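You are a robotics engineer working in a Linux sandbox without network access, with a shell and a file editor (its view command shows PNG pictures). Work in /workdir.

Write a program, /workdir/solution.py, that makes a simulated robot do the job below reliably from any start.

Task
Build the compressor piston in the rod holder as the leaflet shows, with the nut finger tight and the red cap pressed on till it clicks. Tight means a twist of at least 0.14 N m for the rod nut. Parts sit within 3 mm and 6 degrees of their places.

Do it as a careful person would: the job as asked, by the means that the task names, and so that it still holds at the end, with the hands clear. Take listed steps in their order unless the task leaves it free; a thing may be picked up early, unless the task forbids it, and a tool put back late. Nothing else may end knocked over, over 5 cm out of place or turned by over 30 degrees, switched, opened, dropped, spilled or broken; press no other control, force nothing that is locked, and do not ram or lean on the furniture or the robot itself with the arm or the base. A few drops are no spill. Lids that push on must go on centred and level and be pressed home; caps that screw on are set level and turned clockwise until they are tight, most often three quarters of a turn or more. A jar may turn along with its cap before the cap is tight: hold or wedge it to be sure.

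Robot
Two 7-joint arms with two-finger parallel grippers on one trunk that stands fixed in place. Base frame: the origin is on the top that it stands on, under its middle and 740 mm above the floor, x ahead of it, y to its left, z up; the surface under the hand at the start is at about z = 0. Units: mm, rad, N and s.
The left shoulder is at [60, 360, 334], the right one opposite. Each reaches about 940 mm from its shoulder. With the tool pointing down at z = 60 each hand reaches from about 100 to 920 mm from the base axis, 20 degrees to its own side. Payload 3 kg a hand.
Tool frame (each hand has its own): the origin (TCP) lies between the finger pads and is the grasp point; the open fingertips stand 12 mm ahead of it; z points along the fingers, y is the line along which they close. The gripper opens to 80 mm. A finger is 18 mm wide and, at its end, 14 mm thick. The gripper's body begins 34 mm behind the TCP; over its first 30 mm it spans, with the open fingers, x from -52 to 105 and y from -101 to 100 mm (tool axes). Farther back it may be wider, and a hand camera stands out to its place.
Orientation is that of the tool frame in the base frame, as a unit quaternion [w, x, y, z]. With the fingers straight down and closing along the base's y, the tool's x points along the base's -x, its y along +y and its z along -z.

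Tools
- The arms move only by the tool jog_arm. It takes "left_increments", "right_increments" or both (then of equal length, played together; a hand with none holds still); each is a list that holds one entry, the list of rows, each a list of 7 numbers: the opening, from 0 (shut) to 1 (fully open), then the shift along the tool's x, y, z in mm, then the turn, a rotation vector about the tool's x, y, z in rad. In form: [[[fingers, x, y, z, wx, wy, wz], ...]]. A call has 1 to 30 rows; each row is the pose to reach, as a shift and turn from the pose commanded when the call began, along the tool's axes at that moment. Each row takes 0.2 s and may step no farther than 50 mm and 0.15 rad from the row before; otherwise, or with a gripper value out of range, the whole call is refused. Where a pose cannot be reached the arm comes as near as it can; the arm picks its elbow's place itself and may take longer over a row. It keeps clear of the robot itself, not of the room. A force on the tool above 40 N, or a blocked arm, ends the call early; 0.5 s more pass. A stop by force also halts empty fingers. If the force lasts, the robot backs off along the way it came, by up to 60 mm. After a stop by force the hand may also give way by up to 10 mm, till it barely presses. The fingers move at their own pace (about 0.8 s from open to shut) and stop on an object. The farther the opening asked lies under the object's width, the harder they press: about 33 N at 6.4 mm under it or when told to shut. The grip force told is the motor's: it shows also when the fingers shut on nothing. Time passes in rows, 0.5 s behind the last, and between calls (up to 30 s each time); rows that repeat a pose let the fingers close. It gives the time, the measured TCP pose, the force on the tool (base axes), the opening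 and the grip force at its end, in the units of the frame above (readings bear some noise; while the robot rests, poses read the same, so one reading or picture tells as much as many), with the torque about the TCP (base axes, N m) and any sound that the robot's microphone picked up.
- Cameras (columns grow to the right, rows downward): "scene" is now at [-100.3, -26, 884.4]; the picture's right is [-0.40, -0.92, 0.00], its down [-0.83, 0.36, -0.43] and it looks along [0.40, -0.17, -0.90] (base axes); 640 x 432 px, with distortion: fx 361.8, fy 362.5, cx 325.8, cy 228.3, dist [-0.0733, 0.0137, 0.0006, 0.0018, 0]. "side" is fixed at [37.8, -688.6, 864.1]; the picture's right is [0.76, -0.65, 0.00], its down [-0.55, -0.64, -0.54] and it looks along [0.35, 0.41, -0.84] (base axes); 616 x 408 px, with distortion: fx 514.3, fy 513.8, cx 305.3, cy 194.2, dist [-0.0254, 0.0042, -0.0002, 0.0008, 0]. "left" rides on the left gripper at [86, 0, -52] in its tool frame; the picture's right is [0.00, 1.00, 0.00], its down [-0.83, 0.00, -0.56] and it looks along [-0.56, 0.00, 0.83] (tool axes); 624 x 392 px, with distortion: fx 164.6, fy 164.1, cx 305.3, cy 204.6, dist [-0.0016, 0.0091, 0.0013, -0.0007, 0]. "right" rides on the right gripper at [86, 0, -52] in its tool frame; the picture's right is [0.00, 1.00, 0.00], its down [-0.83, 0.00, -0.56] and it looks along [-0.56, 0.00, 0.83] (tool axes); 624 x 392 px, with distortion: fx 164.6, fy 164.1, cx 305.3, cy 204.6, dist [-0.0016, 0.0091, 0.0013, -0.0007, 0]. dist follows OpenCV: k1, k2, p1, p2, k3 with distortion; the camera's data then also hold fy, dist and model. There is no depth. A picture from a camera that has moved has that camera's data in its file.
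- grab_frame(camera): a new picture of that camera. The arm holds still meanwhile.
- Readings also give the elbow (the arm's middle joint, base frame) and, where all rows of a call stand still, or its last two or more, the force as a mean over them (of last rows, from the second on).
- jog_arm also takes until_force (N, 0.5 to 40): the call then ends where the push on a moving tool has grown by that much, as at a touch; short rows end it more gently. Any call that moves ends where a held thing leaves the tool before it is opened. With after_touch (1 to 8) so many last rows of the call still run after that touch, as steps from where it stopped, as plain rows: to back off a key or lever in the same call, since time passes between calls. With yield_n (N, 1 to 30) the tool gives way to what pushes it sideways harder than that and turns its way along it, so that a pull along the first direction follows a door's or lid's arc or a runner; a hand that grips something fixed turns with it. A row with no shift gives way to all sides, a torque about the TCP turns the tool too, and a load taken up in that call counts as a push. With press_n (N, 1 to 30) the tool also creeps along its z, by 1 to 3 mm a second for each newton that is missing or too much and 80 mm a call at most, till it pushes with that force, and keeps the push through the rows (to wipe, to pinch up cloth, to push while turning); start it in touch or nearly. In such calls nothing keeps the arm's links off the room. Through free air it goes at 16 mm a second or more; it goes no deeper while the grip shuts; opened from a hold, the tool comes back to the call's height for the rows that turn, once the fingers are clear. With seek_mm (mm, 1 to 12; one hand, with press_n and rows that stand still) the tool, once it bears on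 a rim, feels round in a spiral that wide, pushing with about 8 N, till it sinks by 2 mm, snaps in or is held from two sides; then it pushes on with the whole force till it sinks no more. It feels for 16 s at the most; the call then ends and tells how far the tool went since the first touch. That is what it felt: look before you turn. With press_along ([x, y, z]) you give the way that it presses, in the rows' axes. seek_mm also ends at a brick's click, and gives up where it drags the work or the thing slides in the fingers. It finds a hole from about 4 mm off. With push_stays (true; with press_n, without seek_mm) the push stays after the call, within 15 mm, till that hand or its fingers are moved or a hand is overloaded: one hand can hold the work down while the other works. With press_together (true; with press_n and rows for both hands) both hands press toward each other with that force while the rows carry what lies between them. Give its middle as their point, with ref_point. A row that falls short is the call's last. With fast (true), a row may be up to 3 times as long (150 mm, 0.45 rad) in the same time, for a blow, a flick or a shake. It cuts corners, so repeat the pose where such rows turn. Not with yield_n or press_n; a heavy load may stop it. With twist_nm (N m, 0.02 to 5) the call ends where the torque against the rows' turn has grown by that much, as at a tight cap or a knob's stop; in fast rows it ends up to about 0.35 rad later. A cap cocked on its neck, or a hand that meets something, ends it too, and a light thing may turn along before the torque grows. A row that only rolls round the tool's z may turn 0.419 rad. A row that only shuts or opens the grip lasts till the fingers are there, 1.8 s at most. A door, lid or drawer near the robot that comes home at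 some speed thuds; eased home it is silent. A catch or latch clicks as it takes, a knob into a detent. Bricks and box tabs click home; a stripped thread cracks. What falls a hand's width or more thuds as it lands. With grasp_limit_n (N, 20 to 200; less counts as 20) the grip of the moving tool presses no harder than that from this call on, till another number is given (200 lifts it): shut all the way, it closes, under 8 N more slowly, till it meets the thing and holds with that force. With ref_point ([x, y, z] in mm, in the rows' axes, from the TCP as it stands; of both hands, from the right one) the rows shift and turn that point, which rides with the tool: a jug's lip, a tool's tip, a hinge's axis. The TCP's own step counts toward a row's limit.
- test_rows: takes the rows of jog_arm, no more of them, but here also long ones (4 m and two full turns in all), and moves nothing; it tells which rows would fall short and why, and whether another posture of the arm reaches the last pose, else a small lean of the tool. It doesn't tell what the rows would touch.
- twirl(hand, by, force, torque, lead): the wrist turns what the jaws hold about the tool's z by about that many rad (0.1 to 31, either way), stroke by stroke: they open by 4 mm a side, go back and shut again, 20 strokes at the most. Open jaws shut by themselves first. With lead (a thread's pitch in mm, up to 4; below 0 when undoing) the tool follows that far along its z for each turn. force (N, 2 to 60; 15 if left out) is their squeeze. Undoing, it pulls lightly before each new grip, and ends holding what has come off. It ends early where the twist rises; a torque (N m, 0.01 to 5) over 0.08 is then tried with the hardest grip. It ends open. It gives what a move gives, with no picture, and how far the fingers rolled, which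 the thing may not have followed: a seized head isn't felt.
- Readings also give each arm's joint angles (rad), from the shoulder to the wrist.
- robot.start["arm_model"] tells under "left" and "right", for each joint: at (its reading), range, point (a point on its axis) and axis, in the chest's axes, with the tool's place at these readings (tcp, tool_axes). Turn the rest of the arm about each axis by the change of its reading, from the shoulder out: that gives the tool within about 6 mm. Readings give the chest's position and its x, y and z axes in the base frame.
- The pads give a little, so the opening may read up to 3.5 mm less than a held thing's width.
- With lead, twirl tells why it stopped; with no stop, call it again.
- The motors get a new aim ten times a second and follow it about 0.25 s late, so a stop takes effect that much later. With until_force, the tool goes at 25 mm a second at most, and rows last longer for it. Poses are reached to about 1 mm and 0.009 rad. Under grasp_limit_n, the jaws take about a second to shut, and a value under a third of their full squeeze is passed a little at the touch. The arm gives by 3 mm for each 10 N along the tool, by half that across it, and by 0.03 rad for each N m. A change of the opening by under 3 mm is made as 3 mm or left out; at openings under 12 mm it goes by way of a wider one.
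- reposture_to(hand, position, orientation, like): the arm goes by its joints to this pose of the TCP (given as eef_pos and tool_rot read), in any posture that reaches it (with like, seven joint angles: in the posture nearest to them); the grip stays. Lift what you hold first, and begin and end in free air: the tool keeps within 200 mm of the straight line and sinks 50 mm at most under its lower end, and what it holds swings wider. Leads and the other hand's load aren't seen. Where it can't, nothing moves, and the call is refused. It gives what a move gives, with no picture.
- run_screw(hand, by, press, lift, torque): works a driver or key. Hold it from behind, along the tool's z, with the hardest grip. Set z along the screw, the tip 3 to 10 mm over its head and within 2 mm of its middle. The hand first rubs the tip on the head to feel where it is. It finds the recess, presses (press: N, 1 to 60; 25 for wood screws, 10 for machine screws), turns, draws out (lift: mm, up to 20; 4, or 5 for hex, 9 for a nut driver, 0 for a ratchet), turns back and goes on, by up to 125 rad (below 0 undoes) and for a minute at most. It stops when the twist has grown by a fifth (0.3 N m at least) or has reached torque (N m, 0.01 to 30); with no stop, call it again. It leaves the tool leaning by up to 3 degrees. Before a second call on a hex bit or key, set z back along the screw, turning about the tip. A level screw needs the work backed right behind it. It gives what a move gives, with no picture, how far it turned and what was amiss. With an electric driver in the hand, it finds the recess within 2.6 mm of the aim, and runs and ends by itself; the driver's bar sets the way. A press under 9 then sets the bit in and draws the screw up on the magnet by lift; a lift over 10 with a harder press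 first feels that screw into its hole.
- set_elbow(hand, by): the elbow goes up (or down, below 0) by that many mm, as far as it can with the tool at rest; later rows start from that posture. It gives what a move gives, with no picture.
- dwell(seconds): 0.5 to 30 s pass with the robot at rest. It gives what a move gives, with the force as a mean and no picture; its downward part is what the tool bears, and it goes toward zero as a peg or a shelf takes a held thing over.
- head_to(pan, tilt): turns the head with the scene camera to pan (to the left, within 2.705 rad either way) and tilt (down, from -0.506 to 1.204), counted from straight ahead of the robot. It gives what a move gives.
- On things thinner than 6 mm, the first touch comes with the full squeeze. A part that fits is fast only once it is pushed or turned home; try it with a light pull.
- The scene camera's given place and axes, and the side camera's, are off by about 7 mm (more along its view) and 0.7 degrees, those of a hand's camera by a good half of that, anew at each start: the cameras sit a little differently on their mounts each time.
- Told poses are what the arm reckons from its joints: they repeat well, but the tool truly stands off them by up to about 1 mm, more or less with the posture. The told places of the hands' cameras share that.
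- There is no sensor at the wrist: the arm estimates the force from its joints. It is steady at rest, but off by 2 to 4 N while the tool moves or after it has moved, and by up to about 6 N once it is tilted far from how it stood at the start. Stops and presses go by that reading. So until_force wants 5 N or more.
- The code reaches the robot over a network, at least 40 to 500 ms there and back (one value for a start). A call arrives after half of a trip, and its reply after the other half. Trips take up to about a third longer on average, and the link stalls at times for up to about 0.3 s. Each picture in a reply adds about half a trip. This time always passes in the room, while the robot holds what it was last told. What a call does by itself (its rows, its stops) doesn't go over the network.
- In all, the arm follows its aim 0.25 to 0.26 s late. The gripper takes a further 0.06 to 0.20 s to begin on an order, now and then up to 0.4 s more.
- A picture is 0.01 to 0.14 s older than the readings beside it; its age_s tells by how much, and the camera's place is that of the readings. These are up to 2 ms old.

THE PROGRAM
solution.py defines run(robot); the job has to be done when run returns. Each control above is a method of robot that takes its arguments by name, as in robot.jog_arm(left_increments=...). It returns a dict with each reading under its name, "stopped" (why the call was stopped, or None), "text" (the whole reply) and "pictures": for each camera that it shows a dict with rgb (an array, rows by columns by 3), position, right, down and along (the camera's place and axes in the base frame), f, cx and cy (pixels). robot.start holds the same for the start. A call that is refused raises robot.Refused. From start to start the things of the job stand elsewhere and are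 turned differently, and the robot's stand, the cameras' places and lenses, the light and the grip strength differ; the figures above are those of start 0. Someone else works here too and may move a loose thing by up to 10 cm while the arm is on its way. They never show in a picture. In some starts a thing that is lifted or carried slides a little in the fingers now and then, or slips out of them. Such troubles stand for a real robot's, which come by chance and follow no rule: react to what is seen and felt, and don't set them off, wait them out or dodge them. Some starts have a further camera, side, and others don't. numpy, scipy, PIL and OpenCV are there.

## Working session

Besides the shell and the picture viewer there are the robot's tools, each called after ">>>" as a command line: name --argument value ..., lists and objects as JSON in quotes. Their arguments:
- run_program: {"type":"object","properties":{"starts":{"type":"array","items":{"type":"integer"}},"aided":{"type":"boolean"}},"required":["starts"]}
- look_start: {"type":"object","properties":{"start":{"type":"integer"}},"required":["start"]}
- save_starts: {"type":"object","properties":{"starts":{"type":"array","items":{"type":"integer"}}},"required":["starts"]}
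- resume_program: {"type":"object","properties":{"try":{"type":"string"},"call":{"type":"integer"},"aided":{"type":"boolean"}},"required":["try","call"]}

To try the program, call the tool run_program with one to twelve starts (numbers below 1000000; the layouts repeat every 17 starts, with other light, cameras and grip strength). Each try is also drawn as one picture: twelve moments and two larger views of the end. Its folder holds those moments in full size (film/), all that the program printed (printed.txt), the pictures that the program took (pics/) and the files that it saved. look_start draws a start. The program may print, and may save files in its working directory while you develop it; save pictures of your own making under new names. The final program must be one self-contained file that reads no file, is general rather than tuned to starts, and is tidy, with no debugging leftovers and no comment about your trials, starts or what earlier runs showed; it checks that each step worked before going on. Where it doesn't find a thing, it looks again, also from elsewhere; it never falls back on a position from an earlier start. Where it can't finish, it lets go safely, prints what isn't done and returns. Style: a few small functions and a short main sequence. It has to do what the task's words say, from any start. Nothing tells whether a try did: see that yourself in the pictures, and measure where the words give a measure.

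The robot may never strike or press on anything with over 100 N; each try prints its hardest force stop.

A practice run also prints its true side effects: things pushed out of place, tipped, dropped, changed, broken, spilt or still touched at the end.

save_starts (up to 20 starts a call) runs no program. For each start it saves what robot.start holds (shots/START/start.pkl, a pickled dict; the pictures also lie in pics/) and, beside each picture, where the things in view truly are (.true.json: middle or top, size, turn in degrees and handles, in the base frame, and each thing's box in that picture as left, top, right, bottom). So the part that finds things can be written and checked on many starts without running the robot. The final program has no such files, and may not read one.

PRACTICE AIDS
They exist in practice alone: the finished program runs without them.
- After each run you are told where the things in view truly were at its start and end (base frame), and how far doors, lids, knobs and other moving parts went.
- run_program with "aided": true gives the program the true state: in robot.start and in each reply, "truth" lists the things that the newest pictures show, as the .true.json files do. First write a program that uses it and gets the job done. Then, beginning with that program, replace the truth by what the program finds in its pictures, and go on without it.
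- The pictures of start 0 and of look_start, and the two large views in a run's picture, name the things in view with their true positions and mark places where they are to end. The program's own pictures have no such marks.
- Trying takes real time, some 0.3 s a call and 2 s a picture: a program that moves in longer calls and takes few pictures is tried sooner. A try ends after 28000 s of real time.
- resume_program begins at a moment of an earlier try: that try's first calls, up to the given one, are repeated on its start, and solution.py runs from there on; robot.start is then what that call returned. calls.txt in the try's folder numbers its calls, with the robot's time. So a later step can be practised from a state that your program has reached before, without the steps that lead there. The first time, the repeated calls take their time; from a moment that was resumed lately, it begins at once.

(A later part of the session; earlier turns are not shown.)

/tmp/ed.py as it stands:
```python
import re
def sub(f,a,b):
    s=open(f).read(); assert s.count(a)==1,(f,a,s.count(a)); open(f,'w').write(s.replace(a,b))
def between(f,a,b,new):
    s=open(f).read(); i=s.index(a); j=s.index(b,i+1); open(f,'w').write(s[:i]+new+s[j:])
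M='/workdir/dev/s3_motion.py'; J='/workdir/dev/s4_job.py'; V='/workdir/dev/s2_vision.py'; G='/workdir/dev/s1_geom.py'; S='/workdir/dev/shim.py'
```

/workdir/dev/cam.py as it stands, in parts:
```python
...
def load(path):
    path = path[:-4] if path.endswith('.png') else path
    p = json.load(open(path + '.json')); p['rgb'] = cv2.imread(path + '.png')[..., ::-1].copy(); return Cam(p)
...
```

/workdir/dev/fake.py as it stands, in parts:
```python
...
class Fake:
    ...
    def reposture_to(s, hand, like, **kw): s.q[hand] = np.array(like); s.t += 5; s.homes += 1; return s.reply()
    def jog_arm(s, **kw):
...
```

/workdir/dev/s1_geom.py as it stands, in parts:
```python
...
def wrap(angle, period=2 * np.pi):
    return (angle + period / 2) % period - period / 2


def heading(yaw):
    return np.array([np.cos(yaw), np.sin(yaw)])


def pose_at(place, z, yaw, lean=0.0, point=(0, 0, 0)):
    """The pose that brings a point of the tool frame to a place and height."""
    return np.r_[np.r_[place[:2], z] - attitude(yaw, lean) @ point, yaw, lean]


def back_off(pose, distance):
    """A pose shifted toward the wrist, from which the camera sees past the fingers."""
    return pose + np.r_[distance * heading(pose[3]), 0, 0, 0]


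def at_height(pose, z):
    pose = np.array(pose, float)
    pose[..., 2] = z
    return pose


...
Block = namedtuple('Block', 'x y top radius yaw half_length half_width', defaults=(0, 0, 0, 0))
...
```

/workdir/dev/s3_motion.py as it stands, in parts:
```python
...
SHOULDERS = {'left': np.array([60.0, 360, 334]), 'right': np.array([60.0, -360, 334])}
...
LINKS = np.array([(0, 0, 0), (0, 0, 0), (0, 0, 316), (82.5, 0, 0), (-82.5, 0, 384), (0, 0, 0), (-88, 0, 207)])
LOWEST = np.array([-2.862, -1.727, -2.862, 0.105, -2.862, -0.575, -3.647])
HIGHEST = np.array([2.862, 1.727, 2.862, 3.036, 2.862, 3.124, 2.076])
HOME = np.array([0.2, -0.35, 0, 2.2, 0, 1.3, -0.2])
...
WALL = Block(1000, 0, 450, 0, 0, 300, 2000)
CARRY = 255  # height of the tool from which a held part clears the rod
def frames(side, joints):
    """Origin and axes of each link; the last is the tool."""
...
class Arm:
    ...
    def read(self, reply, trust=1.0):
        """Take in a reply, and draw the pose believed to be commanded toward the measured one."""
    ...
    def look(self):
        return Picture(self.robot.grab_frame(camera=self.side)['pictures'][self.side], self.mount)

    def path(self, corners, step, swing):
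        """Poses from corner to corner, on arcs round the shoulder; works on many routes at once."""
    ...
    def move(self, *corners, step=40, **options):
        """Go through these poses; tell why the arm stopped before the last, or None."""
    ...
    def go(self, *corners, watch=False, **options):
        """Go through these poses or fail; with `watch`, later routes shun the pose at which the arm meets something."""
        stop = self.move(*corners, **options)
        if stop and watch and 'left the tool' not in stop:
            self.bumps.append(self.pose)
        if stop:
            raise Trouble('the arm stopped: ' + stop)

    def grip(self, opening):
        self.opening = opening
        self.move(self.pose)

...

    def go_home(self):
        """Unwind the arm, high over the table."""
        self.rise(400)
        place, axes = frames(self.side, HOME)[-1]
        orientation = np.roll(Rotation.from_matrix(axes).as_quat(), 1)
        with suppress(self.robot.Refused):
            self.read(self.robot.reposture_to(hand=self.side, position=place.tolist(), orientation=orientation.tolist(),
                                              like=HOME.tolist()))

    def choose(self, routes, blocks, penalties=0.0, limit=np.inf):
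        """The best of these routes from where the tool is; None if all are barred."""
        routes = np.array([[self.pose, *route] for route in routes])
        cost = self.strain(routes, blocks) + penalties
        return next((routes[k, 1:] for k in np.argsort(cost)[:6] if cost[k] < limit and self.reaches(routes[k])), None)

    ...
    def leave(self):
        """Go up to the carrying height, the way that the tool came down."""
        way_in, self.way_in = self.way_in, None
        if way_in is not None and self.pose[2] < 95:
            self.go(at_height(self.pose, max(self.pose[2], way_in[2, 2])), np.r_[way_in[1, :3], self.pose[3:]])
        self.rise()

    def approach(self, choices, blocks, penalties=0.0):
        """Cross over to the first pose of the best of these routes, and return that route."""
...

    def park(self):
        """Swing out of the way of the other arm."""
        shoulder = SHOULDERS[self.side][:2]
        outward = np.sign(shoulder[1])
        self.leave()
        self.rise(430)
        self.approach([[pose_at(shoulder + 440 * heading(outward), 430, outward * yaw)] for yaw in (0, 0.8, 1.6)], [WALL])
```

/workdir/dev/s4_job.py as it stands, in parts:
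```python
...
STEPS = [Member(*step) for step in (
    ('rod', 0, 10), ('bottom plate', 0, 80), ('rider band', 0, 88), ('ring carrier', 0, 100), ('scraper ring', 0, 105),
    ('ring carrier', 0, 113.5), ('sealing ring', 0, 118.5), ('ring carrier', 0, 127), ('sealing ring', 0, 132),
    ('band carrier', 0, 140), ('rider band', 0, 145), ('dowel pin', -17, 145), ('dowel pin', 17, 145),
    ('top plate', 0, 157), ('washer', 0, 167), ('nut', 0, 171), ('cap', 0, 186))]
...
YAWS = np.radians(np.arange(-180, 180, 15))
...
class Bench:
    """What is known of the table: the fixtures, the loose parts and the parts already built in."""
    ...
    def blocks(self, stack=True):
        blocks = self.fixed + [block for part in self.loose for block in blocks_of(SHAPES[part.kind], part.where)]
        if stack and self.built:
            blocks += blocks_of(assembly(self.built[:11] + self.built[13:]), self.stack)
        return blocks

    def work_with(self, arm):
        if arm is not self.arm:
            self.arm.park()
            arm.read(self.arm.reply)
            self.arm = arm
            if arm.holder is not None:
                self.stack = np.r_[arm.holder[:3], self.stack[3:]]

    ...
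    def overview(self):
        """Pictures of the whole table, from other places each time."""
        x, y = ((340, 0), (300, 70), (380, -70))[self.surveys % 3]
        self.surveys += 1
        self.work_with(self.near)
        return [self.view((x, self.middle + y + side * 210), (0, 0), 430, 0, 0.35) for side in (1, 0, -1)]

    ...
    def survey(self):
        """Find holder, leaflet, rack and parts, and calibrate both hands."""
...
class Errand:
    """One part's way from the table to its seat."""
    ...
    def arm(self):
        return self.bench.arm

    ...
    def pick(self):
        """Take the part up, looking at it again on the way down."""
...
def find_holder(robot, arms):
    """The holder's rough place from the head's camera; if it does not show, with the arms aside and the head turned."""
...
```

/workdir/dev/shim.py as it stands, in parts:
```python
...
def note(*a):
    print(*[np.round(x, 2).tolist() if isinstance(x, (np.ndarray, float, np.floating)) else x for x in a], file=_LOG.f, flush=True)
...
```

View /workdir/v/shw.png

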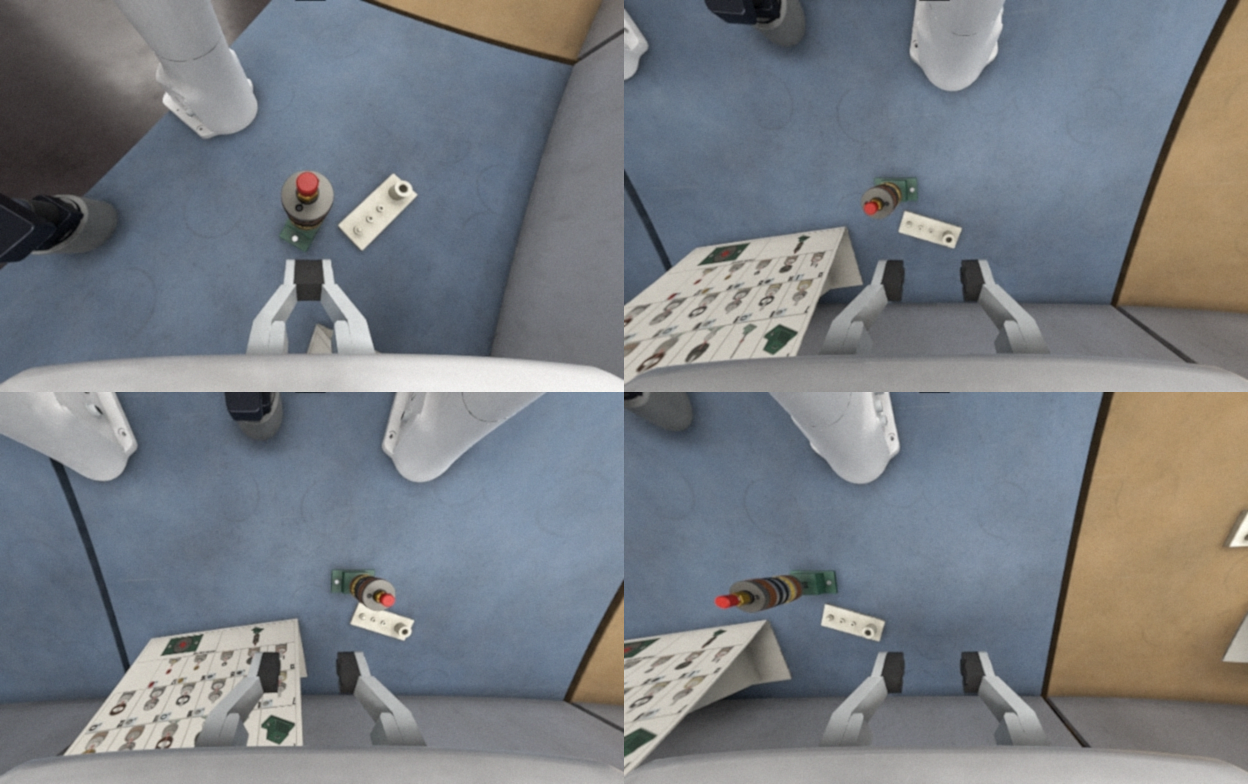

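```bash
cd /workdir; cat > /tmp/e2.py <<'E'
exec(open('/tmp/ed.py').read())
sub(M,"-2.862, 0.105,","-2.862, 0.45,")
between(M,"    def go_home(","    def choose(",'''    def go_home(self):
        """Unwind the arm, high over the table."""
        outward = self.pose[:2] - SHOULDERS[self.side][:2]
        inward = outward * min(0, 560 / np.linalg.norm(outward) - 1)
        self.move(at_height(self.pose, max(self.pose[2], 400)) + np.r_[inward, 0, 0, 0])
        place, axes = frames(self.side, HOME)[-1]
        orientation = np.roll(Rotation.from_matrix(axes).as_quat(), 1)
        with suppress(self.robot.Refused):
            self.read(self.robot.reposture_to(hand=self.side, position=place.tolist(), orientation=orientation.tolist(),
                                              like=HOME.tolist()))

''')
s=open(M).read(); i=s.index("    def park(")
open(M,'w').write(s[:i]+'''    def park(self, blocks):
        """Swing out of the way of the other arm."""
        shoulder = SHOULDERS[self.side][:2]
        outward = np.sign(shoulder[1])
        self.approach([[pose_at(shoulder + 440 * heading(outward), 430, outward * yaw)] for yaw in (0, 0.8, 1.6)], blocks)


''')
sub(J,"self.arm.park()","self.arm.park(self.blocks())")
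sub(J,"            arm.park()","            arm.park([WALL])")
E
python /tmp/e2.py; cat > dev/x3.py <<'E'

import random
def _drop(arm, corners, row=None):
    poses = arm.path([arm.pose, *corners], 40 if row is None else 10, 0.125)[:28]
    k = random.randrange(len(poses)) if row is None else row
    poses = poses[:k + 2]
    rows = arm.rows(poses); R = rows[arm.side + '_increments'][0]
    for r in R[k:]: r[0] = min(1, (arm.width + 12) / 80)
    arm.read(arm.robot.jog_arm(**rows)); arm.opening = min(80, arm.width); arm.robot.dwell(seconds=2)
def _run(robot):
    arms = [Arm(robot, 'right'), Arm(robot, 'left')]
    random.seed(int(robot.start['left_eef_pos'][1] * 10))
    middle = find_holder(robot, arms)[1]
    bench = Bench(arms if middle < 0 else arms[::-1], middle)
    bench.survey()
    for kind, low in (('dowel pin', 1), ('dowel pin', 0), ('washer', random.random() < .5), ('nut', 0), ('cap', 0), ('ring carrier', 0), ('ring carrier', 0), ('band carrier', 0), ('rod', 0)):
        step = next(s for s in STEPS if s.kind == kind); e = Errand(bench, step); note('STEP', *step)
        try:
            part = min((p for p in bench.loose if p.kind == kind), key=bench.reluctance); bench.loose = [p for p in bench.loose if p is not part]
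            bench.claim = lambda *a, **k: part
            e.pick(); arm = bench.arm
            if low:
                arm.go(arm.pose - [0, 0, 15, 0, 0]); _drop(arm, [arm.pose + [0, 0, 40, 0, 0]], 0)
            else:
                arm.leave(); goal = back_off(pose_at(bench.stack, CARRY, arm.pose[3], arm.pose[4]), 70)
                _drop(arm, [goal])
            arm.leave()
        except Exception as t: print(kind, repr(t)); bench.arm.grip(70)
    pictures = bench.overview()
    truth = {}
    for n in range(robot.n - 12, robot.n + 1):
        try: truth.update({(t['name'], tuple(t['centre'])): t for t in _pickle.load(open('p%03d.pkl' % n, 'rb'))['truth']})
        except FileNotFoundError: pass
    for t in truth.values():
        if t['tilt'] > 3 or t['name'] in ('rod washer', 'dowel pin', 'thread cap', 'rod nut'): print(t['name'], t['centre'], t['yaw'], t['tilt'])
        if t['name'] in ('rod washer', 'dowel pin', 'thread cap', 'rod nut', 'piston rod'):
            for yaw in (0.5, -1.2):
                try:
                    bench.arm.opening = 36
                    bench.arm.approach([[pose_at(t['centre'], 75, a, 0)] for a in YAWS], bench.blocks() + [Block(*t['centre'][:2], 40, 20)], 2 * wrap(YAWS - yaw) ** 2); bench.arm.look(); note('VIEW', robot.n, t['name'], t['centre'])
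                except Trouble as e: print(t['name'], e)
E
cat dev/s1_geom.py dev/s2_vision.py dev/s3_motion.py dev/s4_job.py dev/shim.py dev/x3.py > solution.py
```

```text
(no output)
```

>>> run_program --starts '[70,72,74,75]' --aided true

```text
start 70: the program ran to its end; ended at 345 s after 209 calls; force stops 3, the hardest at 40 N; side effects: none; picture: runs/029_start70/film.png
truly, at the start (base frame, mm): piston rod middle [523.0, 451.0, 103.0], turned -66.0 degrees; bottom plate middle [380.0, 328.0, 10.0], turned -102.0 degrees; rider band middle [206.0, -77.0, 6.0], turned -112.0 degrees; ring carrier middle [241.0, 226.0, 7.0], turned -102.0 degrees; scraper ring middle [326.0, -24.0, 4.0], turned -79.0 degrees; ring carrier middle [176.0, 441.0, 7.0], turned -83.0 degrees; sealing ring middle [284.0, 139.0, 4.0], turned -86.0 degrees; ring carrier middle [222.0, 529.0, 7.0], turned -73.0 degrees; sealing ring middle [153.0, 35.0, 4.0], turned -103.0 degrees; band carrier middle [358.0, 406.0, 9.0], turned -82.0 degrees; rider band middle [354.0, -129.0, 6.0], turned -109.0 degrees; dowel pin middle [543.0, 405.0, 21.0], turned -66.0 degrees; dowel pin middle [555.0, 378.0, 21.0], turned -66.0 degrees; top plate middle [337.0, 564.0, 5.0], turned -111.0 degrees; rod washer middle [569.0, 348.0, 20.0], turned -66.0 degrees; rod nut middle [344.0, 64.0, 6.0], turned -81.0 degrees
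truly, at the end (base frame, mm): piston rod middle [514.0, 447.0, 102.0], turned -66.0 degrees; bottom plate middle [380.0, 328.0, 10.0], turned -102.0 degrees; rider band middle [206.0, -77.0, 6.0], turned -112.0 degrees; ring carrier middle [339.0, 23.0, 7.0], turned 143.0 degrees; scraper ring middle [326.0, -26.0, 4.0], turned -81.0 degrees; ring carrier middle [176.0, 441.0, 7.0], turned -83.0 degrees; sealing ring middle [276.0, 137.0, 4.0], turned -89.0 degrees; ring carrier middle [417.0, 453.0, 7.0], turned -74.0 degrees; sealing ring middle [153.0, 35.0, 4.0], turned -103.0 degrees; band carrier middle [319.0, 445.0, 9.0], turned -80.0 degrees; rider band middle [354.0, -129.0, 6.0], turned -109.0 degrees; dowel pin middle [544.0, 405.0, 21.0], turned -66.0 degrees; dowel pin middle [556.0, 378.0, 21.0], turned -66.0 degrees; top plate middle [337.0, 564.0, 5.0], turned -111.0 degrees; rod washer middle [557.0, 330.0, 12.0], turned -60.0 degrees; rod nut middle [266.0, 141.0, 10.0], turned 105.0 degrees
dowel pin NoWay('neither hand can get at it')
cap Trouble('it is not where it was')
band carrier Trouble('it is not where it was')
piston rod the arm stopped: stopped in row 17 (left hand): the force on the tool passed its limit at 40 N (the readings are from after the stop); the commanded pose is now the measured one
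piston rod the arm stopped: stopped in row 20 (left hand): the force on the tool passed its limit at 40 N (the readings are from after the stop); the commanded pose is now the measured one
ring carrier [339.0, 23.0, 7.0] 143.0 180
dowel pin [544.0, 405.0, 21.0] -66.0 0
dowel pin the arm stopped: stopped in row 20 (left hand): the force on the tool passed its limit at 40 N (the readings are from after the stop); the commanded pose is now the measured one
dowel pin [556.0, 378.0, 21.0] -66.0 0
rod washer [557.0, 330.0, 12.0] -60.0 0
rod nut [266.0, 141.0, 10.0] 105.0 90
rod nut the hand finds no way there
rod nut the hand finds no way there
robot time 345.4 calls 209 cpu 18

start 72: the program ran to its end; ended at 330 s after 203 calls; force stops 0; side effects: cp upper was dropped, not set down; cp carrier2 was dropped, not set down; cp rod was dropped, not set down; cp carrier0 was dropped, not set down; picture: runs/029_start72/film.png
truly, at the start (base frame, mm): piston rod middle [505.0, 419.0, 103.0], turned -102.0 degrees; bottom plate middle [381.0, 336.0, 10.0], turned -83.0 degrees; rider band middle [259.0, -97.0, 6.0], turned -91.0 degrees; ring carrier middle [289.0, 313.0, 7.0], turned -95.0 degrees; scraper ring middle [396.0, 20.0, 4.0], turned -100.0 degrees; ring carrier middle [245.0, 399.0, 7.0], turned -95.0 degrees; sealing ring middle [201.0, 202.0, 4.0], turned -64.0 degrees; ring carrier middle [182.0, 544.0, 7.0], turned -114.0 degrees; sealing ring middle [211.0, 30.0, 4.0], turned -124.0 degrees; band carrier middle [400.0, 453.0, 9.0], turned -88.0 degrees; rider band middle [368.0, -97.0, 6.0], turned -88.0 degrees; dowel pin middle [494.0, 370.0, 21.0], turned -102.0 degrees; dowel pin middle [488.0, 341.0, 21.0], turned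 -102.0 degrees; top plate middle [298.0, 500.0, 5.0], turned -121.0 degrees; rod washer middle [481.0, 310.0, 20.0], turned -102.0 degrees; rod nut middle [330.0, 117.0, 6.0], turned -101.0 degrees
truly, at the end (base frame, mm): piston rod middle [245.0, 412.0, 13.0], turned -36.0 degrees; bottom plate middle [379.0, 342.0, 10.0], turned -85.0 degrees; rider band middle [259.0, -97.0, 6.0], turned -91.0 degrees; ring carrier middle [422.0, 283.0, 7.0], turned -81.0 degrees; scraper ring middle [396.0, 20.0, 4.0], turned -100.0 degrees; ring carrier middle [214.0, 422.0, 7.0], turned -89.0 degrees; sealing ring middle [201.0, 202.0, 4.0], turned -64.0 degrees; ring carrier middle [346.0, 576.0, 7.0], turned -114.0 degrees; sealing ring middle [211.0, 30.0, 4.0], turned -124.0 degrees; band carrier middle [369.0, 282.0, 18.0], turned 158.0 degrees; rider band middle [368.0, -97.0, 6.0], turned -88.0 degrees; dowel pin middle [505.0, 338.0, 16.0], turned -98.0 degrees; top plate middle [298.0, 500.0, 5.0], turned -121.0 degrees; rod washer middle [482.0, 309.0, 20.0], turned -102.0 degrees; rod nut middle [376.0, 95.0, 6.0], turned -21.0 degrees; thread cap middle [420.0, 182.0, 7.0], turned -109.0 degrees
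dowel pin NoWay('neither hand can get at it')
piston rod [245.0, 412.0, 13.0] -36.0 95
piston rod the hand finds no way there
piston rod the hand finds no way there
band carrier [369.0, 282.0, 18.0] 158.0 153
rod washer [482.0, 309.0, 20.0] -102.0 0
rod nut [376.0, 95.0, 6.0] -21.0 0
thread cap [420.0, 182.0, 7.0] -109.0 0
robot time 329.6 calls 203 cpu 17

start 74: the program ran to its end; ended at 396 s after 218 calls; force stops 0; side effects: none; picture: runs/029_start74/film.png
truly, at the start (base frame, mm): piston rod middle [450.0, 479.0, 103.0], turned -103.0 degrees; bottom plate middle [320.0, 329.0, 10.0], turned -75.0 degrees; rider band middle [160.0, -48.0, 6.0], turned -95.0 degrees; ring carrier middle [228.0, 220.0, 7.0], turned -105.0 degrees; scraper ring middle [343.0, 42.0, 4.0], turned -80.0 degrees; ring carrier middle [232.0, 378.0, 7.0], turned -83.0 degrees; sealing ring middle [234.0, 94.0, 4.0], turned -104.0 degrees; ring carrier middle [232.0, 568.0, 7.0], turned -123.0 degrees; sealing ring middle [260.0, 9.0, 4.0], turned -85.0 degrees; band carrier middle [314.0, 410.0, 9.0], turned -86.0 degrees; rider band middle [302.0, -78.0, 6.0], turned -64.0 degrees; dowel pin middle [438.0, 431.0, 21.0], turned -103.0 degrees; dowel pin middle [431.0, 402.0, 21.0], turned -103.0 degrees; top plate middle [326.0, 505.0, 5.0], turned -97.0 degrees; rod washer middle [424.0, 370.0, 20.0], turned -103.0 degrees; rod nut middle [387.0, 125.0, 6.0], turned -90.0 degrees
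truly, at the end (base frame, mm): piston rod middle [443.0, 100.0, 13.0], turned 165.0 degrees; bottom plate middle [320.0, 329.0, 10.0], turned -75.0 degrees; rider band middle [160.0, -48.0, 6.0], turned -95.0 degrees; ring carrier middle [348.0, -106.0, 7.0], turned -22.0 degrees; scraper ring middle [343.0, 42.0, 4.0], turned -80.0 degrees; ring carrier middle [232.0, 378.0, 7.0], turned -83.0 degrees; sealing ring middle [234.0, 94.0, 4.0], turned -104.0 degrees; ring carrier middle [435.0, 280.0, 7.0], turned -141.0 degrees; sealing ring middle [260.0, 9.0, 4.0], turned -85.0 degrees; band carrier middle [385.0, 293.0, 15.0], turned -87.0 degrees; rider band middle [294.0, -86.0, 6.0], turned -66.0 degrees; dowel pin middle [438.0, 430.0, 21.0], turned -103.0 degrees; dowel pin middle [434.0, 401.0, 24.0], turned -102.0 degrees; top plate middle [326.0, 505.0, 5.0], turned -97.0 degrees; rod washer middle [423.0, 371.0, 20.0], turned -103.0 degrees; rod nut middle [311.0, 148.0, 6.0], turned -76.0 degrees
dowel pin NoWay('neither hand can get at it')
piston rod [443.0, 100.0, 13.0] 165.0 95
ring carrier [348.0, -106.0, 7.0] -22.0 180
band carrier [385.0, 293.0, 15.0] -87.0 13
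dowel pin [438.0, 430.0, 21.0] -103.0 0
dowel pin [434.0, 401.0, 24.0] -102.0 20
rod washer [423.0, 371.0, 20.0] -103.0 0
rod nut [311.0, 148.0, 6.0] -76.0 0
robot time 395.9 calls 218 cpu 18

start 75: the program ran to its end; ended at 404 s after 217 calls; force stops 0; side effects: none; picture: runs/029_start75/film.png
truly, at the start (base frame, mm): piston rod middle [490.0, 357.0, 103.0], turned -108.0 degrees; bottom plate middle [347.0, 352.0, 10.0], turned -89.0 degrees; rider band middle [200.0, -101.0, 6.0], turned -67.0 degrees; ring carrier middle [169.0, 271.0, 7.0], turned -53.0 degrees; scraper ring middle [366.0, 12.0, 4.0], turned -85.0 degrees; ring carrier middle [187.0, 366.0, 7.0], turned -128.0 degrees; sealing ring middle [183.0, 170.0, 4.0], turned -60.0 degrees; ring carrier middle [178.0, 483.0, 7.0], turned -108.0 degrees; sealing ring middle [271.0, 18.0, 4.0], turned -86.0 degrees; band carrier middle [415.0, 469.0, 9.0], turned -77.0 degrees; rider band middle [329.0, -85.0, 6.0], turned -96.0 degrees; dowel pin middle [474.0, 309.0, 21.0], turned -108.0 degrees; dowel pin middle [465.0, 281.0, 21.0], turned -108.0 degrees; top plate middle [343.0, 561.0, 5.0], turned -93.0 degrees; rod washer middle [455.0, 250.0, 20.0], turned -108.0 degrees; rod nut middle [268.0, 156.0, 6.0], turned -55.0 degrees
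truly, at the end (base frame, mm): piston rod middle [318.0, 226.0, 47.0], turned -50.0 degrees; bottom plate middle [345.0, 353.0, 10.0], turned -89.0 degrees; rider band middle [200.0, -101.0, 6.0], turned -67.0 degrees; ring carrier middle [253.0, 234.0, 7.0], turned -53.0 degrees; scraper ring middle [366.0, 12.0, 4.0], turned -85.0 degrees; ring carrier middle [373.0, 327.0, 19.0], turned -133.0 degrees; sealing ring middle [183.0, 170.0, 4.0], turned -60.0 degrees; ring carrier middle [178.0, 483.0, 7.0], turned -108.0 degrees; sealing ring middle [271.0, 18.0, 4.0], turned -86.0 degrees; band carrier middle [419.0, 311.0, 14.0], turned -74.0 degrees; rider band middle [329.0, -85.0, 6.0], turned -96.0 degrees; dowel pin middle [474.0, 309.0, 21.0], turned -108.0 degrees; dowel pin middle [465.0, 281.0, 21.0], turned -108.0 degrees; top plate middle [343.0, 561.0, 5.0], turned -93.0 degrees; rod washer middle [405.0, 168.0, 2.0], turned -63.0 degrees; rod nut middle [369.0, 89.0, 6.0], turned -54.0 degrees
dowel pin NoWay('neither hand can get at it')
piston rod [318.0, 226.0, 47.0] -50.0 117
piston rod the hand finds no way there
piston rod the hand finds no way there
ring carrier [373.0, 327.0, 19.0] -133.0 29
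band carrier [419.0, 311.0, 14.0] -74.0 12
dowel pin [474.0, 309.0, 21.0] -108.0 0
dowel pin [465.0, 281.0, 21.0] -108.0 0
rod washer [405.0, 168.0, 2.0] -63.0 180
rod nut [369.0, 89.0, 6.0] -54.0 0
robot time 403.6 calls 217 cpu 17
```

```bash
cd /workdir; ls; ls dev; cat dev/mk; wc -l dev/s*.py; cat dev/s1_geom.py
```

```text
dev
pics
runs
shots
solution.py
start0
v
base.py
cam.py
dims.py
ds.py
e1.py
e2.py
e2lib.py
e3.py
e3lib.py
fake.py
kin.py
lg
lib.py
log.py
lp.py
mk
old
plan.py
py
s1_geom.py
s2_vision.py
s3_motion.py
s4_job.py
shim.py
shw.py
slips.py
surv.py
t1.py
t2.py
t3.py
t4.py
t5.py
tr.py
truths.py
why.py
x1.py
x2.py
x3.py
#!/bin/bash
cd /workdir; cat dev/s1_geom.py dev/s2_vision.py dev/s3_motion.py dev/s4_job.py dev/shim.py > solution.py; python -c "import ast;ast.parse(open('solution.py').read())"; python -m pyflakes solution.py 2>/dev/null; wc -l solution.py
   76 dev/s1_geom.py
  257 dev/s2_vision.py
  226 dev/s3_motion.py
  437 dev/s4_job.py
   39 dev/shim.py
    9 dev/shw.py
   10 dev/slips.py
    9 dev/surv.py
 1063 total
"""Builds the compressor piston in its rod holder, with one arm and that arm's camera.

Lengths are mm and angles rad, in the base frame unless said otherwise. A pose is
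(x, y, z, yaw, lean): the tool's place, and its wrist leaning by `lean` toward `yaw`.
Discs are held at a slant, so that the rod can pass through them and clear the hand.
"""
from collections import namedtuple
from contextlib import suppress
from copy import copy

import cv2
import numpy as np
from scipy.optimize import least_squares
from scipy.spatial.transform import Rotation


class Trouble(Exception):
    """A step could not be done."""


class NoWay(Trouble):
    """The arm cannot get there."""


# ---------------------------------------------------------------- geometry

def turn(axis, angle):
    """Rotation matrices about the x, y or z axis (0, 1, 2)."""
    angle = np.asarray(angle, float)
    i, j = (axis + 1) % 3, (axis + 2) % 3
    matrix = np.zeros(angle.shape + (3, 3))
    matrix[..., axis, axis] = 1
    matrix[..., i, i] = matrix[..., j, j] = np.cos(angle)
    matrix[..., j, i], matrix[..., i, j] = np.sin(angle), -np.sin(angle)
    return matrix


def attitude(yaw, lean):
    return turn(2, yaw) @ turn(1, np.asarray(lean) + np.pi)


def wrap(angle, period=2 * np.pi):
    return (angle + period / 2) % period - period / 2


def heading(yaw):
    return np.array([np.cos(yaw), np.sin(yaw)])


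def pose_at(place, z, yaw, lean=0.0, point=(0, 0, 0)):
    """The pose that brings a point of the tool frame to a place and height."""
    return np.r_[np.r_[place[:2], z] - attitude(yaw, lean) @ point, yaw, lean]


def back_off(pose, distance):
    """A pose shifted toward the wrist, from which the camera sees past the fingers."""
    return pose + np.r_[distance * heading(pose[3]), 0, 0, 0]


def at_height(pose, z):
    pose = np.array(pose, float)
    pose[..., 2] = z
    return pose


# An obstacle is an upright prism on the table: a rectangle, grown by a radius.
Block = namedtuple('Block', 'x y top radius yaw half_length half_width', defaults=(0, 0, 0, 0))


def distance_to(block, points):
    local = (points - [block.x, block.y, block.top]) @ turn(2, block.yaw)
    beside = np.maximum(np.abs(local[..., :2]) - [block.half_length, block.half_width], 0)
    beside = np.maximum(np.linalg.norm(beside, axis=-1) - block.radius, 0)
    return np.hypot(beside, np.maximum(local[..., 2], 0))
```

```bash
cd /workdir; cat dev/s2_vision.py
```

```text
# ---------------------------------------------------------------- the things

# A shape is a list of upright prisms, each solid or a hole. With 40 sides a prism is a cylinder.
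Prism = namedtuple('Prism', 'bottom top length width sides x solid', defaults=(4, 0, True))


def disc(bottom, top, diameter, x=0, solid=True):
    return Prism(bottom, top, diameter, diameter, 40, x, solid)


def plate(flange, height, step, holes=False):
    bores = [disc(0, height, size, x, False) for size, x in ((12.8, 0), (7.2, -17), (7.2, 17))]
    return [disc(0, flange, 54), disc(flange, height, step), *bores[:3 if holes else 1]]


SHAPES = {
    'holder': [Prism(0, 8.5, 109, 60), Prism(8.5, 44, 60, 52), Prism(42, 44, 20.5, 15.6, solid=False),
               Prism(10, 42, 16.5, 11.6, solid=False)],
    'rack': [Prism(0, 9.5, 164, 63.5, x=52.3), disc(9.5, 36, 32), disc(9.5, 36, 17, solid=False),
             disc(9.5, 17, 13.7, 50), disc(9.5, 17, 13.7, 80), disc(9.5, 18, 17, 112)],
    'rod': [Prism(0, 35, 16, 11), disc(35, 63, 16), disc(63, 70, 30), disc(70, 185, 12)],
    'bottom plate': plate(8, 20, 46),
    'ring carrier': plate(5, 13.5, 42),
    'band carrier': plate(5, 17, 46, True),
    'top plate': plate(10, 10, 54, True)[:1] + plate(10, 10, 54, True)[2:],
    'rider band': [disc(0, 12, 56), disc(0, 12, 47, solid=False)],
    'scraper ring': [disc(0, 8, 56), disc(0, 8, 43.5, solid=False)],
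    'sealing ring': [disc(0, 8, 56), disc(0, 8, 43.5, solid=False)],
    'dowel pin': [disc(0.8, 20.4, 5.8)],
    'washer': [disc(0, 4, 23.5), disc(0, 4, 13, solid=False)],
    'nut': [Prism(0, 12, 19, 19, 6), disc(0, 12, 12, solid=False)],
    'cap': [disc(0, 14, 19)],
}


def assembly(members):
    """One shape from parts given as kind, x and z; what comes later in the list fills the holes of what came before."""
    return [p._replace(x=p.x + x, bottom=p.bottom + z, top=p.top + z) for kind, x, z in members for p in SHAPES[kind]]


def is_inside(shape, points):
    filled = np.zeros(points.shape[:-1], bool)
    for p in shape:
        flat = (points[..., :2] - [p.x, 0]) / [p.length / 2, p.width / 2]
        reach = (flat @ heading(np.arange(p.sides) * 2 * np.pi / p.sides)).max(-1)
        within = (reach < (0.99 if p.solid else 1.01)) & (points[..., 2] > p.bottom) & (points[..., 2] < p.top)
        filled = filled | within if p.solid else filled & ~within
    return filled


def visible_edges(shape, eye):
    """Short pieces of the edges and outlines that can be seen from a point, in the shape's own frame."""
    pieces = []
    for p in shape:
        angles = (np.arange(p.sides + 1) - 0.5) * 2 * np.pi / p.sides
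        rim = [p.x, 0] + heading(angles).T / np.cos(np.pi / p.sides) * [p.length / 2, p.width / 2]
        levels = (p.bottom, p.top) if p.solid or p.bottom == 0 else (p.top,)
        lines = [(np.r_[a, z], np.r_[b, z]) for z in levels for a, b in zip(rim, rim[1:])]
        if p.sides == 40 and p.length < 28:
            lines = lines[::2 if p.length > 9 else 4]
        if p.solid:
            bearings = np.angle((rim - eye[:2]) @ [1, 1j] / (([p.x, 0] - eye[:2]) @ [1, 1j]))
            lines += [(np.r_[c, p.bottom], np.r_[c, p.top]) for c in rim[[bearings.argmin(), bearings.argmax()]]]
        for a, b in lines:
            ends = np.linspace(a, b, int(np.linalg.norm(b - a) / 5) + 2)
            pieces += zip(ends, ends[1:])
    pieces = np.array(pieces)
    middles = pieces.mean(1, keepdims=True)
    rays = (eye - middles) / np.linalg.norm(eye - middles, axis=-1, keepdims=True)
    return pieces[~is_inside(shape, middles + rays * np.geomspace(0.6, 150, 24)[:, None]).any(1)]


def placed(points, where):
    """Points of a shape that is at `where`: its foot's x, y and z, its yaw, and its pitch toward that yaw."""
    return points @ (turn(2, where[3]) @ turn(1, where[4])).T + where[:3]


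# ---------------------------------------------------------------- seeing

def sample(image, pixels):
    """An image's values at pixels given as column + i row; zero outside it."""
    flat = pixels.reshape(len(pixels), -1)
    values = cv2.remap(image, flat.real.astype(np.float32), flat.imag.astype(np.float32), cv2.INTER_LINEAR)
    return values.reshape(pixels.shape + image.shape[2:])


class Picture:
    def __init__(self, data, mount):
        """`mount` is the camera's shift and turn from where it is told to be; it may be refined later."""
        self.data, self.mount = data, mount
        self.origin = np.array(data['position'], float)
        self.axes = np.array([data['right'], data['down'], data['along']], float)
        rgb = cv2.GaussianBlur(data['rgb'].astype(np.float32), (0, 0), 0.6)
        slopes = cv2.Scharr(rgb, -1, 1, 0, scale=1 / 32) + 1j * cv2.Scharr(rgb, -1, 0, 1, scale=1 / 32)
        edges = (slopes ** 2).sum(-1)
        edges /= cv2.dilate(np.abs(edges), np.ones((3, 3))) + 15
        self.edges = np.dstack([edges.real, edges.imag])
        colours = np.log(rgb + 8) @ np.float32([[1 / 3, 1, -0.5], [1 / 3, 0, 1], [1 / 3, -1, -0.5]])
        table = colours[..., 1] < np.percentile(colours[..., 1], 40)
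        self.colours = colours - np.median(colours[table], 0)  # light, warm and green, compared with the table

    def seen_from(self, pose):
        """The same picture in a level frame that stands at the tool and shares its yaw."""
        other = copy(self)
        other.origin, other.axes = (self.origin - pose[:3]) @ turn(2, pose[3]), self.axes @ turn(2, pose[3])
        return other

    def project(self, points, mount=None):
        mount = self.mount if mount is None else mount
        seen = ((points - self.origin) @ self.axes.T - mount[:3]) @ Rotation.from_rotvec(mount[3:]).as_matrix()
        spot = (seen[..., 0] + 1j * seen[..., 1]) / np.maximum(seen[..., 2], 1)
        k1, k2, p1, p2, k3 = self.data.get('dist', np.zeros(5))
        r2, skew = np.abs(spot) ** 2, p2 + 1j * p1
        spot = spot * (1 + r2 * (k1 + r2 * (k2 + r2 * k3))) + 2 * r2 * skew + spot ** 2 * np.conj(skew)
        column = self.data['cx'] + self.data['f'] * spot.real
        return column + 1j * (self.data['cy'] + self.data.get('fy', self.data['f']) * spot.imag)

    def edges_of(self, shape, where):
        return visible_edges(shape, (self.origin - where[:3]) @ turn(2, where[3]) @ turn(1, where[4]))

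    def match(self, pieces, span):
        """Slide these edges by up to `span` pixels to where the picture shows them, then each one on its own.

        Gives the pixels found, the directions across them, their strengths, and the strengths before the own slides.
        """
        ends = self.project(pieces)
        spots, across = ends.mean(1)[:, None], 1j * np.exp(1j * np.angle(np.diff(ends)))

        def strength(pixels):
            return (sample(self.edges, pixels) @ [1, 1j] * np.conj(across) ** 2).real

        steps = np.arange(-span, span + 1)
        shifts = (steps + 1j * steps[:, None]).ravel()
        spots = spots + shifts[strength(spots + shifts).sum(0).argmax()]
        profile = strength(spots + across * np.arange(-2, 3))
        peak = (profile[:, 1:4] * [0.8, 1, 0.8]).argmax(1)
        before, top, after = (profile[np.arange(len(peak)), peak + k] for k in range(3))
        offset = peak - 1 + np.clip((after - before) / np.maximum(4 * top - 2 * before - 2 * after, 0.01), -1, 1)
        return spots[:, 0] + across[:, 0] * offset, across[:, 0], np.clip(top, 0, 1), profile[:, 2]


Fit = namedtuple('Fit', 'where share score')


def judge(pictures, shape, where):
    """How well the pictures show a shape there: the share of its edges seen, and those seen less those missed."""
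    seen = np.concatenate([p.match(placed(p.edges_of(shape, where), where), 0)[3] for p in pictures]).clip(0, 1)
    return Fit(where, seen.mean(), (seen - 0.3).sum())


def fit(pictures, shape, guess, spread, span, mount_spread=np.zeros(6)):
    """Move a shape from a guess till its edges lie on those in the pictures; may also refine the camera's mount."""
    mount = pictures[0].mount
    start, spread = np.r_[guess, mount], np.r_[spread, mount_spread]
    scale, steps = np.diag(spread)[spread > 0], np.zeros((spread > 0).sum())
    where = start[:5]
    for slide in (span, min(span, 2), 0, 0):
        edges = [p.edges_of(shape, where) for p in pictures]
        found = [p.match(placed(e, where), slide) for p, e in zip(pictures, edges)]

        def misfit(steps):
            state = start + steps @ scale
            errors = [((p.project(placed(e.mean(1), state), state[5:]) - spots) / across).real * strength / 0.4
                      for p, e, (spots, across, strength, _) in zip(pictures, edges, found)]
            return np.concatenate(errors + [steps])

        steps = least_squares(misfit, steps, loss='soft_l1', xtol=1e-3).x
        where, mount[:] = np.split(start + steps @ scale, [5])
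    return judge(pictures, shape, where)


SYMMETRY = {'band carrier': np.pi, 'top plate': np.pi, 'nut': np.pi / 3}  # parts whose yaw matters


def locate(pictures, kind, guess, span):
    """Fit a part near a guess, whatever its yaw."""
    shape, spread = SHAPES[kind], [10, 10, 0, 0.2 * (kind in SYMMETRY or guess[4] != 0), 0]
    best = fit(pictures, shape, guess, spread, span)
    if kind in SYMMETRY:
        turned = [judge(pictures, shape, best.where + [0, 0, 0, a, 0]) for a in np.arange(0, SYMMETRY[kind], 0.13)]
        best = fit(pictures, shape, max(turned, key=lambda f: f.score).where, spread, 1)
    return best


def ramp(values, low, high):
    return np.clip((values - low) / (high - low), 0, 1)


class Plan:
    """The table from above, blended from several pictures, in cells of 2 mm."""

    def __init__(self, pictures, middle, half_width=620):
        self.grid = np.stack(np.meshgrid(np.arange(0, 680, 2), middle + np.arange(-half_width, half_width, 2), 6,
                                         indexing='ij'), -1)[:, :, 0]
        total, weights = 0, 1e-9
        for picture in pictures:
            pixels = picture.project(self.grid)
            weight = sample(np.ones_like(picture.colours), pixels)
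            weight /= 1 + (np.linalg.norm(self.grid[..., :2] - picture.origin[:2], axis=-1, keepdims=True) / 100) ** 4
            total, weights = total + weight * sample(picture.colours, pixels), weights + weight
        light, warm, green = np.moveaxis(total / weights, -1, 0).astype(np.float32)
        usual = cv2.medianBlur(np.uint8(np.clip(128 + 100 * light, 0, 255)), 71) / np.float32(100) - 1.28
        light = light - np.clip(usual, -0.35, 0.25)
        self.bare = 1 - ramp(np.linalg.norm([light / 0.35, warm / 0.25, green / 0.15], axis=0), 0.45, 1)
        grey = (1 - self.bare) * ramp(warm, 0.6, 0.45) * ramp(np.abs(green), 0.1, 0.06)
        yellow = ramp(warm, 0.3, 0.55) * ramp(green, 0.02, 0.08)
        self.masks = {
            'holder': ramp(green, 0.06, 0.14) * ramp(warm, 0.45, 0.3),
            'cream': ramp(light, 0, 0.2) * ramp(warm, 0.12, 0.22) * ramp(warm, 0.75, 0.6),
            'plate': grey, 'nut': yellow, 'scraper ring': yellow,
            'cap': ramp(green, -0.12, -0.22),
            'rider band': ramp(warm, 0.2, 0.35) * ramp(green, 0.03, -0.02) * ramp(light, 0.2, 0),
            'sealing ring': ramp(light, -0.15, -0.4) * ramp(warm, 0.3, 0.2)}

    def score(self, mask, inside, outside):
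        """For each cell, how well the mask fills one footprint round it and bare table another."""
        filled, bare = (cv2.filter2D(image, -1, np.float32(kernel / kernel.sum()), borderType=cv2.BORDER_CONSTANT)
                        for image, kernel in ((self.masks[mask], inside), (self.bare, outside)))
        return filled * bare

    def rounds(self, mask, hole, radius):
        """The places of all round things of this colour and size, best first."""
        r = np.hypot(*np.mgrid[-50:51:2, -50:51:2])
        score = self.score(mask, (r >= hole) & (r <= radius), (r < hole - 8) * 3 | (np.abs(r - radius - 10) < 5))
        peaks = (score == cv2.dilate(score, np.ones((17, 17)))) & (score > 0.7)
        return [(self.grid[i, j, :2], score[i, j]) for i, j in np.argwhere(peaks)[np.argsort(-score[peaks])]]

    def oblong(self, mask, length, width, yaws, open_behind=False):
        """The best place and yaw for a rectangle of this colour, and its score."""
        reach, best = int(length / 4 + 20), (0, None)
        cells = np.moveaxis(np.mgrid[-reach:reach + 1, -reach:reach + 1], 0, -1) * 2.0
        for yaw in yaws:
            along, across = np.moveaxis(cells @ turn(2, yaw)[:2, :2], -1, 0)
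            beyond = np.maximum(np.abs(along) - length / 2, np.abs(across) - width / 2)
            score = self.score(mask, beyond < 0, (beyond > 2) & (beyond < 16) & (across < (0 if open_behind else width)))
            if score.max() > best[0]:
                best = score.max(), np.r_[self.grid.reshape(-1, 3)[score.argmax(), :2], 0, yaw, 0]
        return best


def plate_face(pictures, place):
    """Whether a plate has dowel holes, how light it is, and its place and yaw."""
    angles = np.arange(36) * np.pi / 18
    circle = np.c_[heading(angles).T, np.zeros(36)]
    middles = np.r_[place, 14] + np.c_[np.mgrid[-13:14, -13:14].reshape(2, -1).T, np.zeros(27 * 27)]
    holes, lights = [], []
    for picture in pictures:
        pixels = picture.project(np.r_[place, 14] + 45 * circle)
        if sample(np.ones_like(picture.colours), pixels).min() == 1:
            bore = middles[sample(picture.colours, picture.project(middles[:, None] + 4 * circle))[..., 0].mean(1).argmin()]
            light = sample(picture.colours, picture.project(bore + 17 * circle))[:, 0]
            holes.append(np.median(light) - np.maximum(light[:18], light[18:]))
            lights.append(np.median(light))
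    holes = np.max(holes + [np.zeros(18)], 0)
    return holes.max() > 0.16, np.mean(lights or [1]), np.r_[place, 0, angles[holes.argmax()], 0]
```

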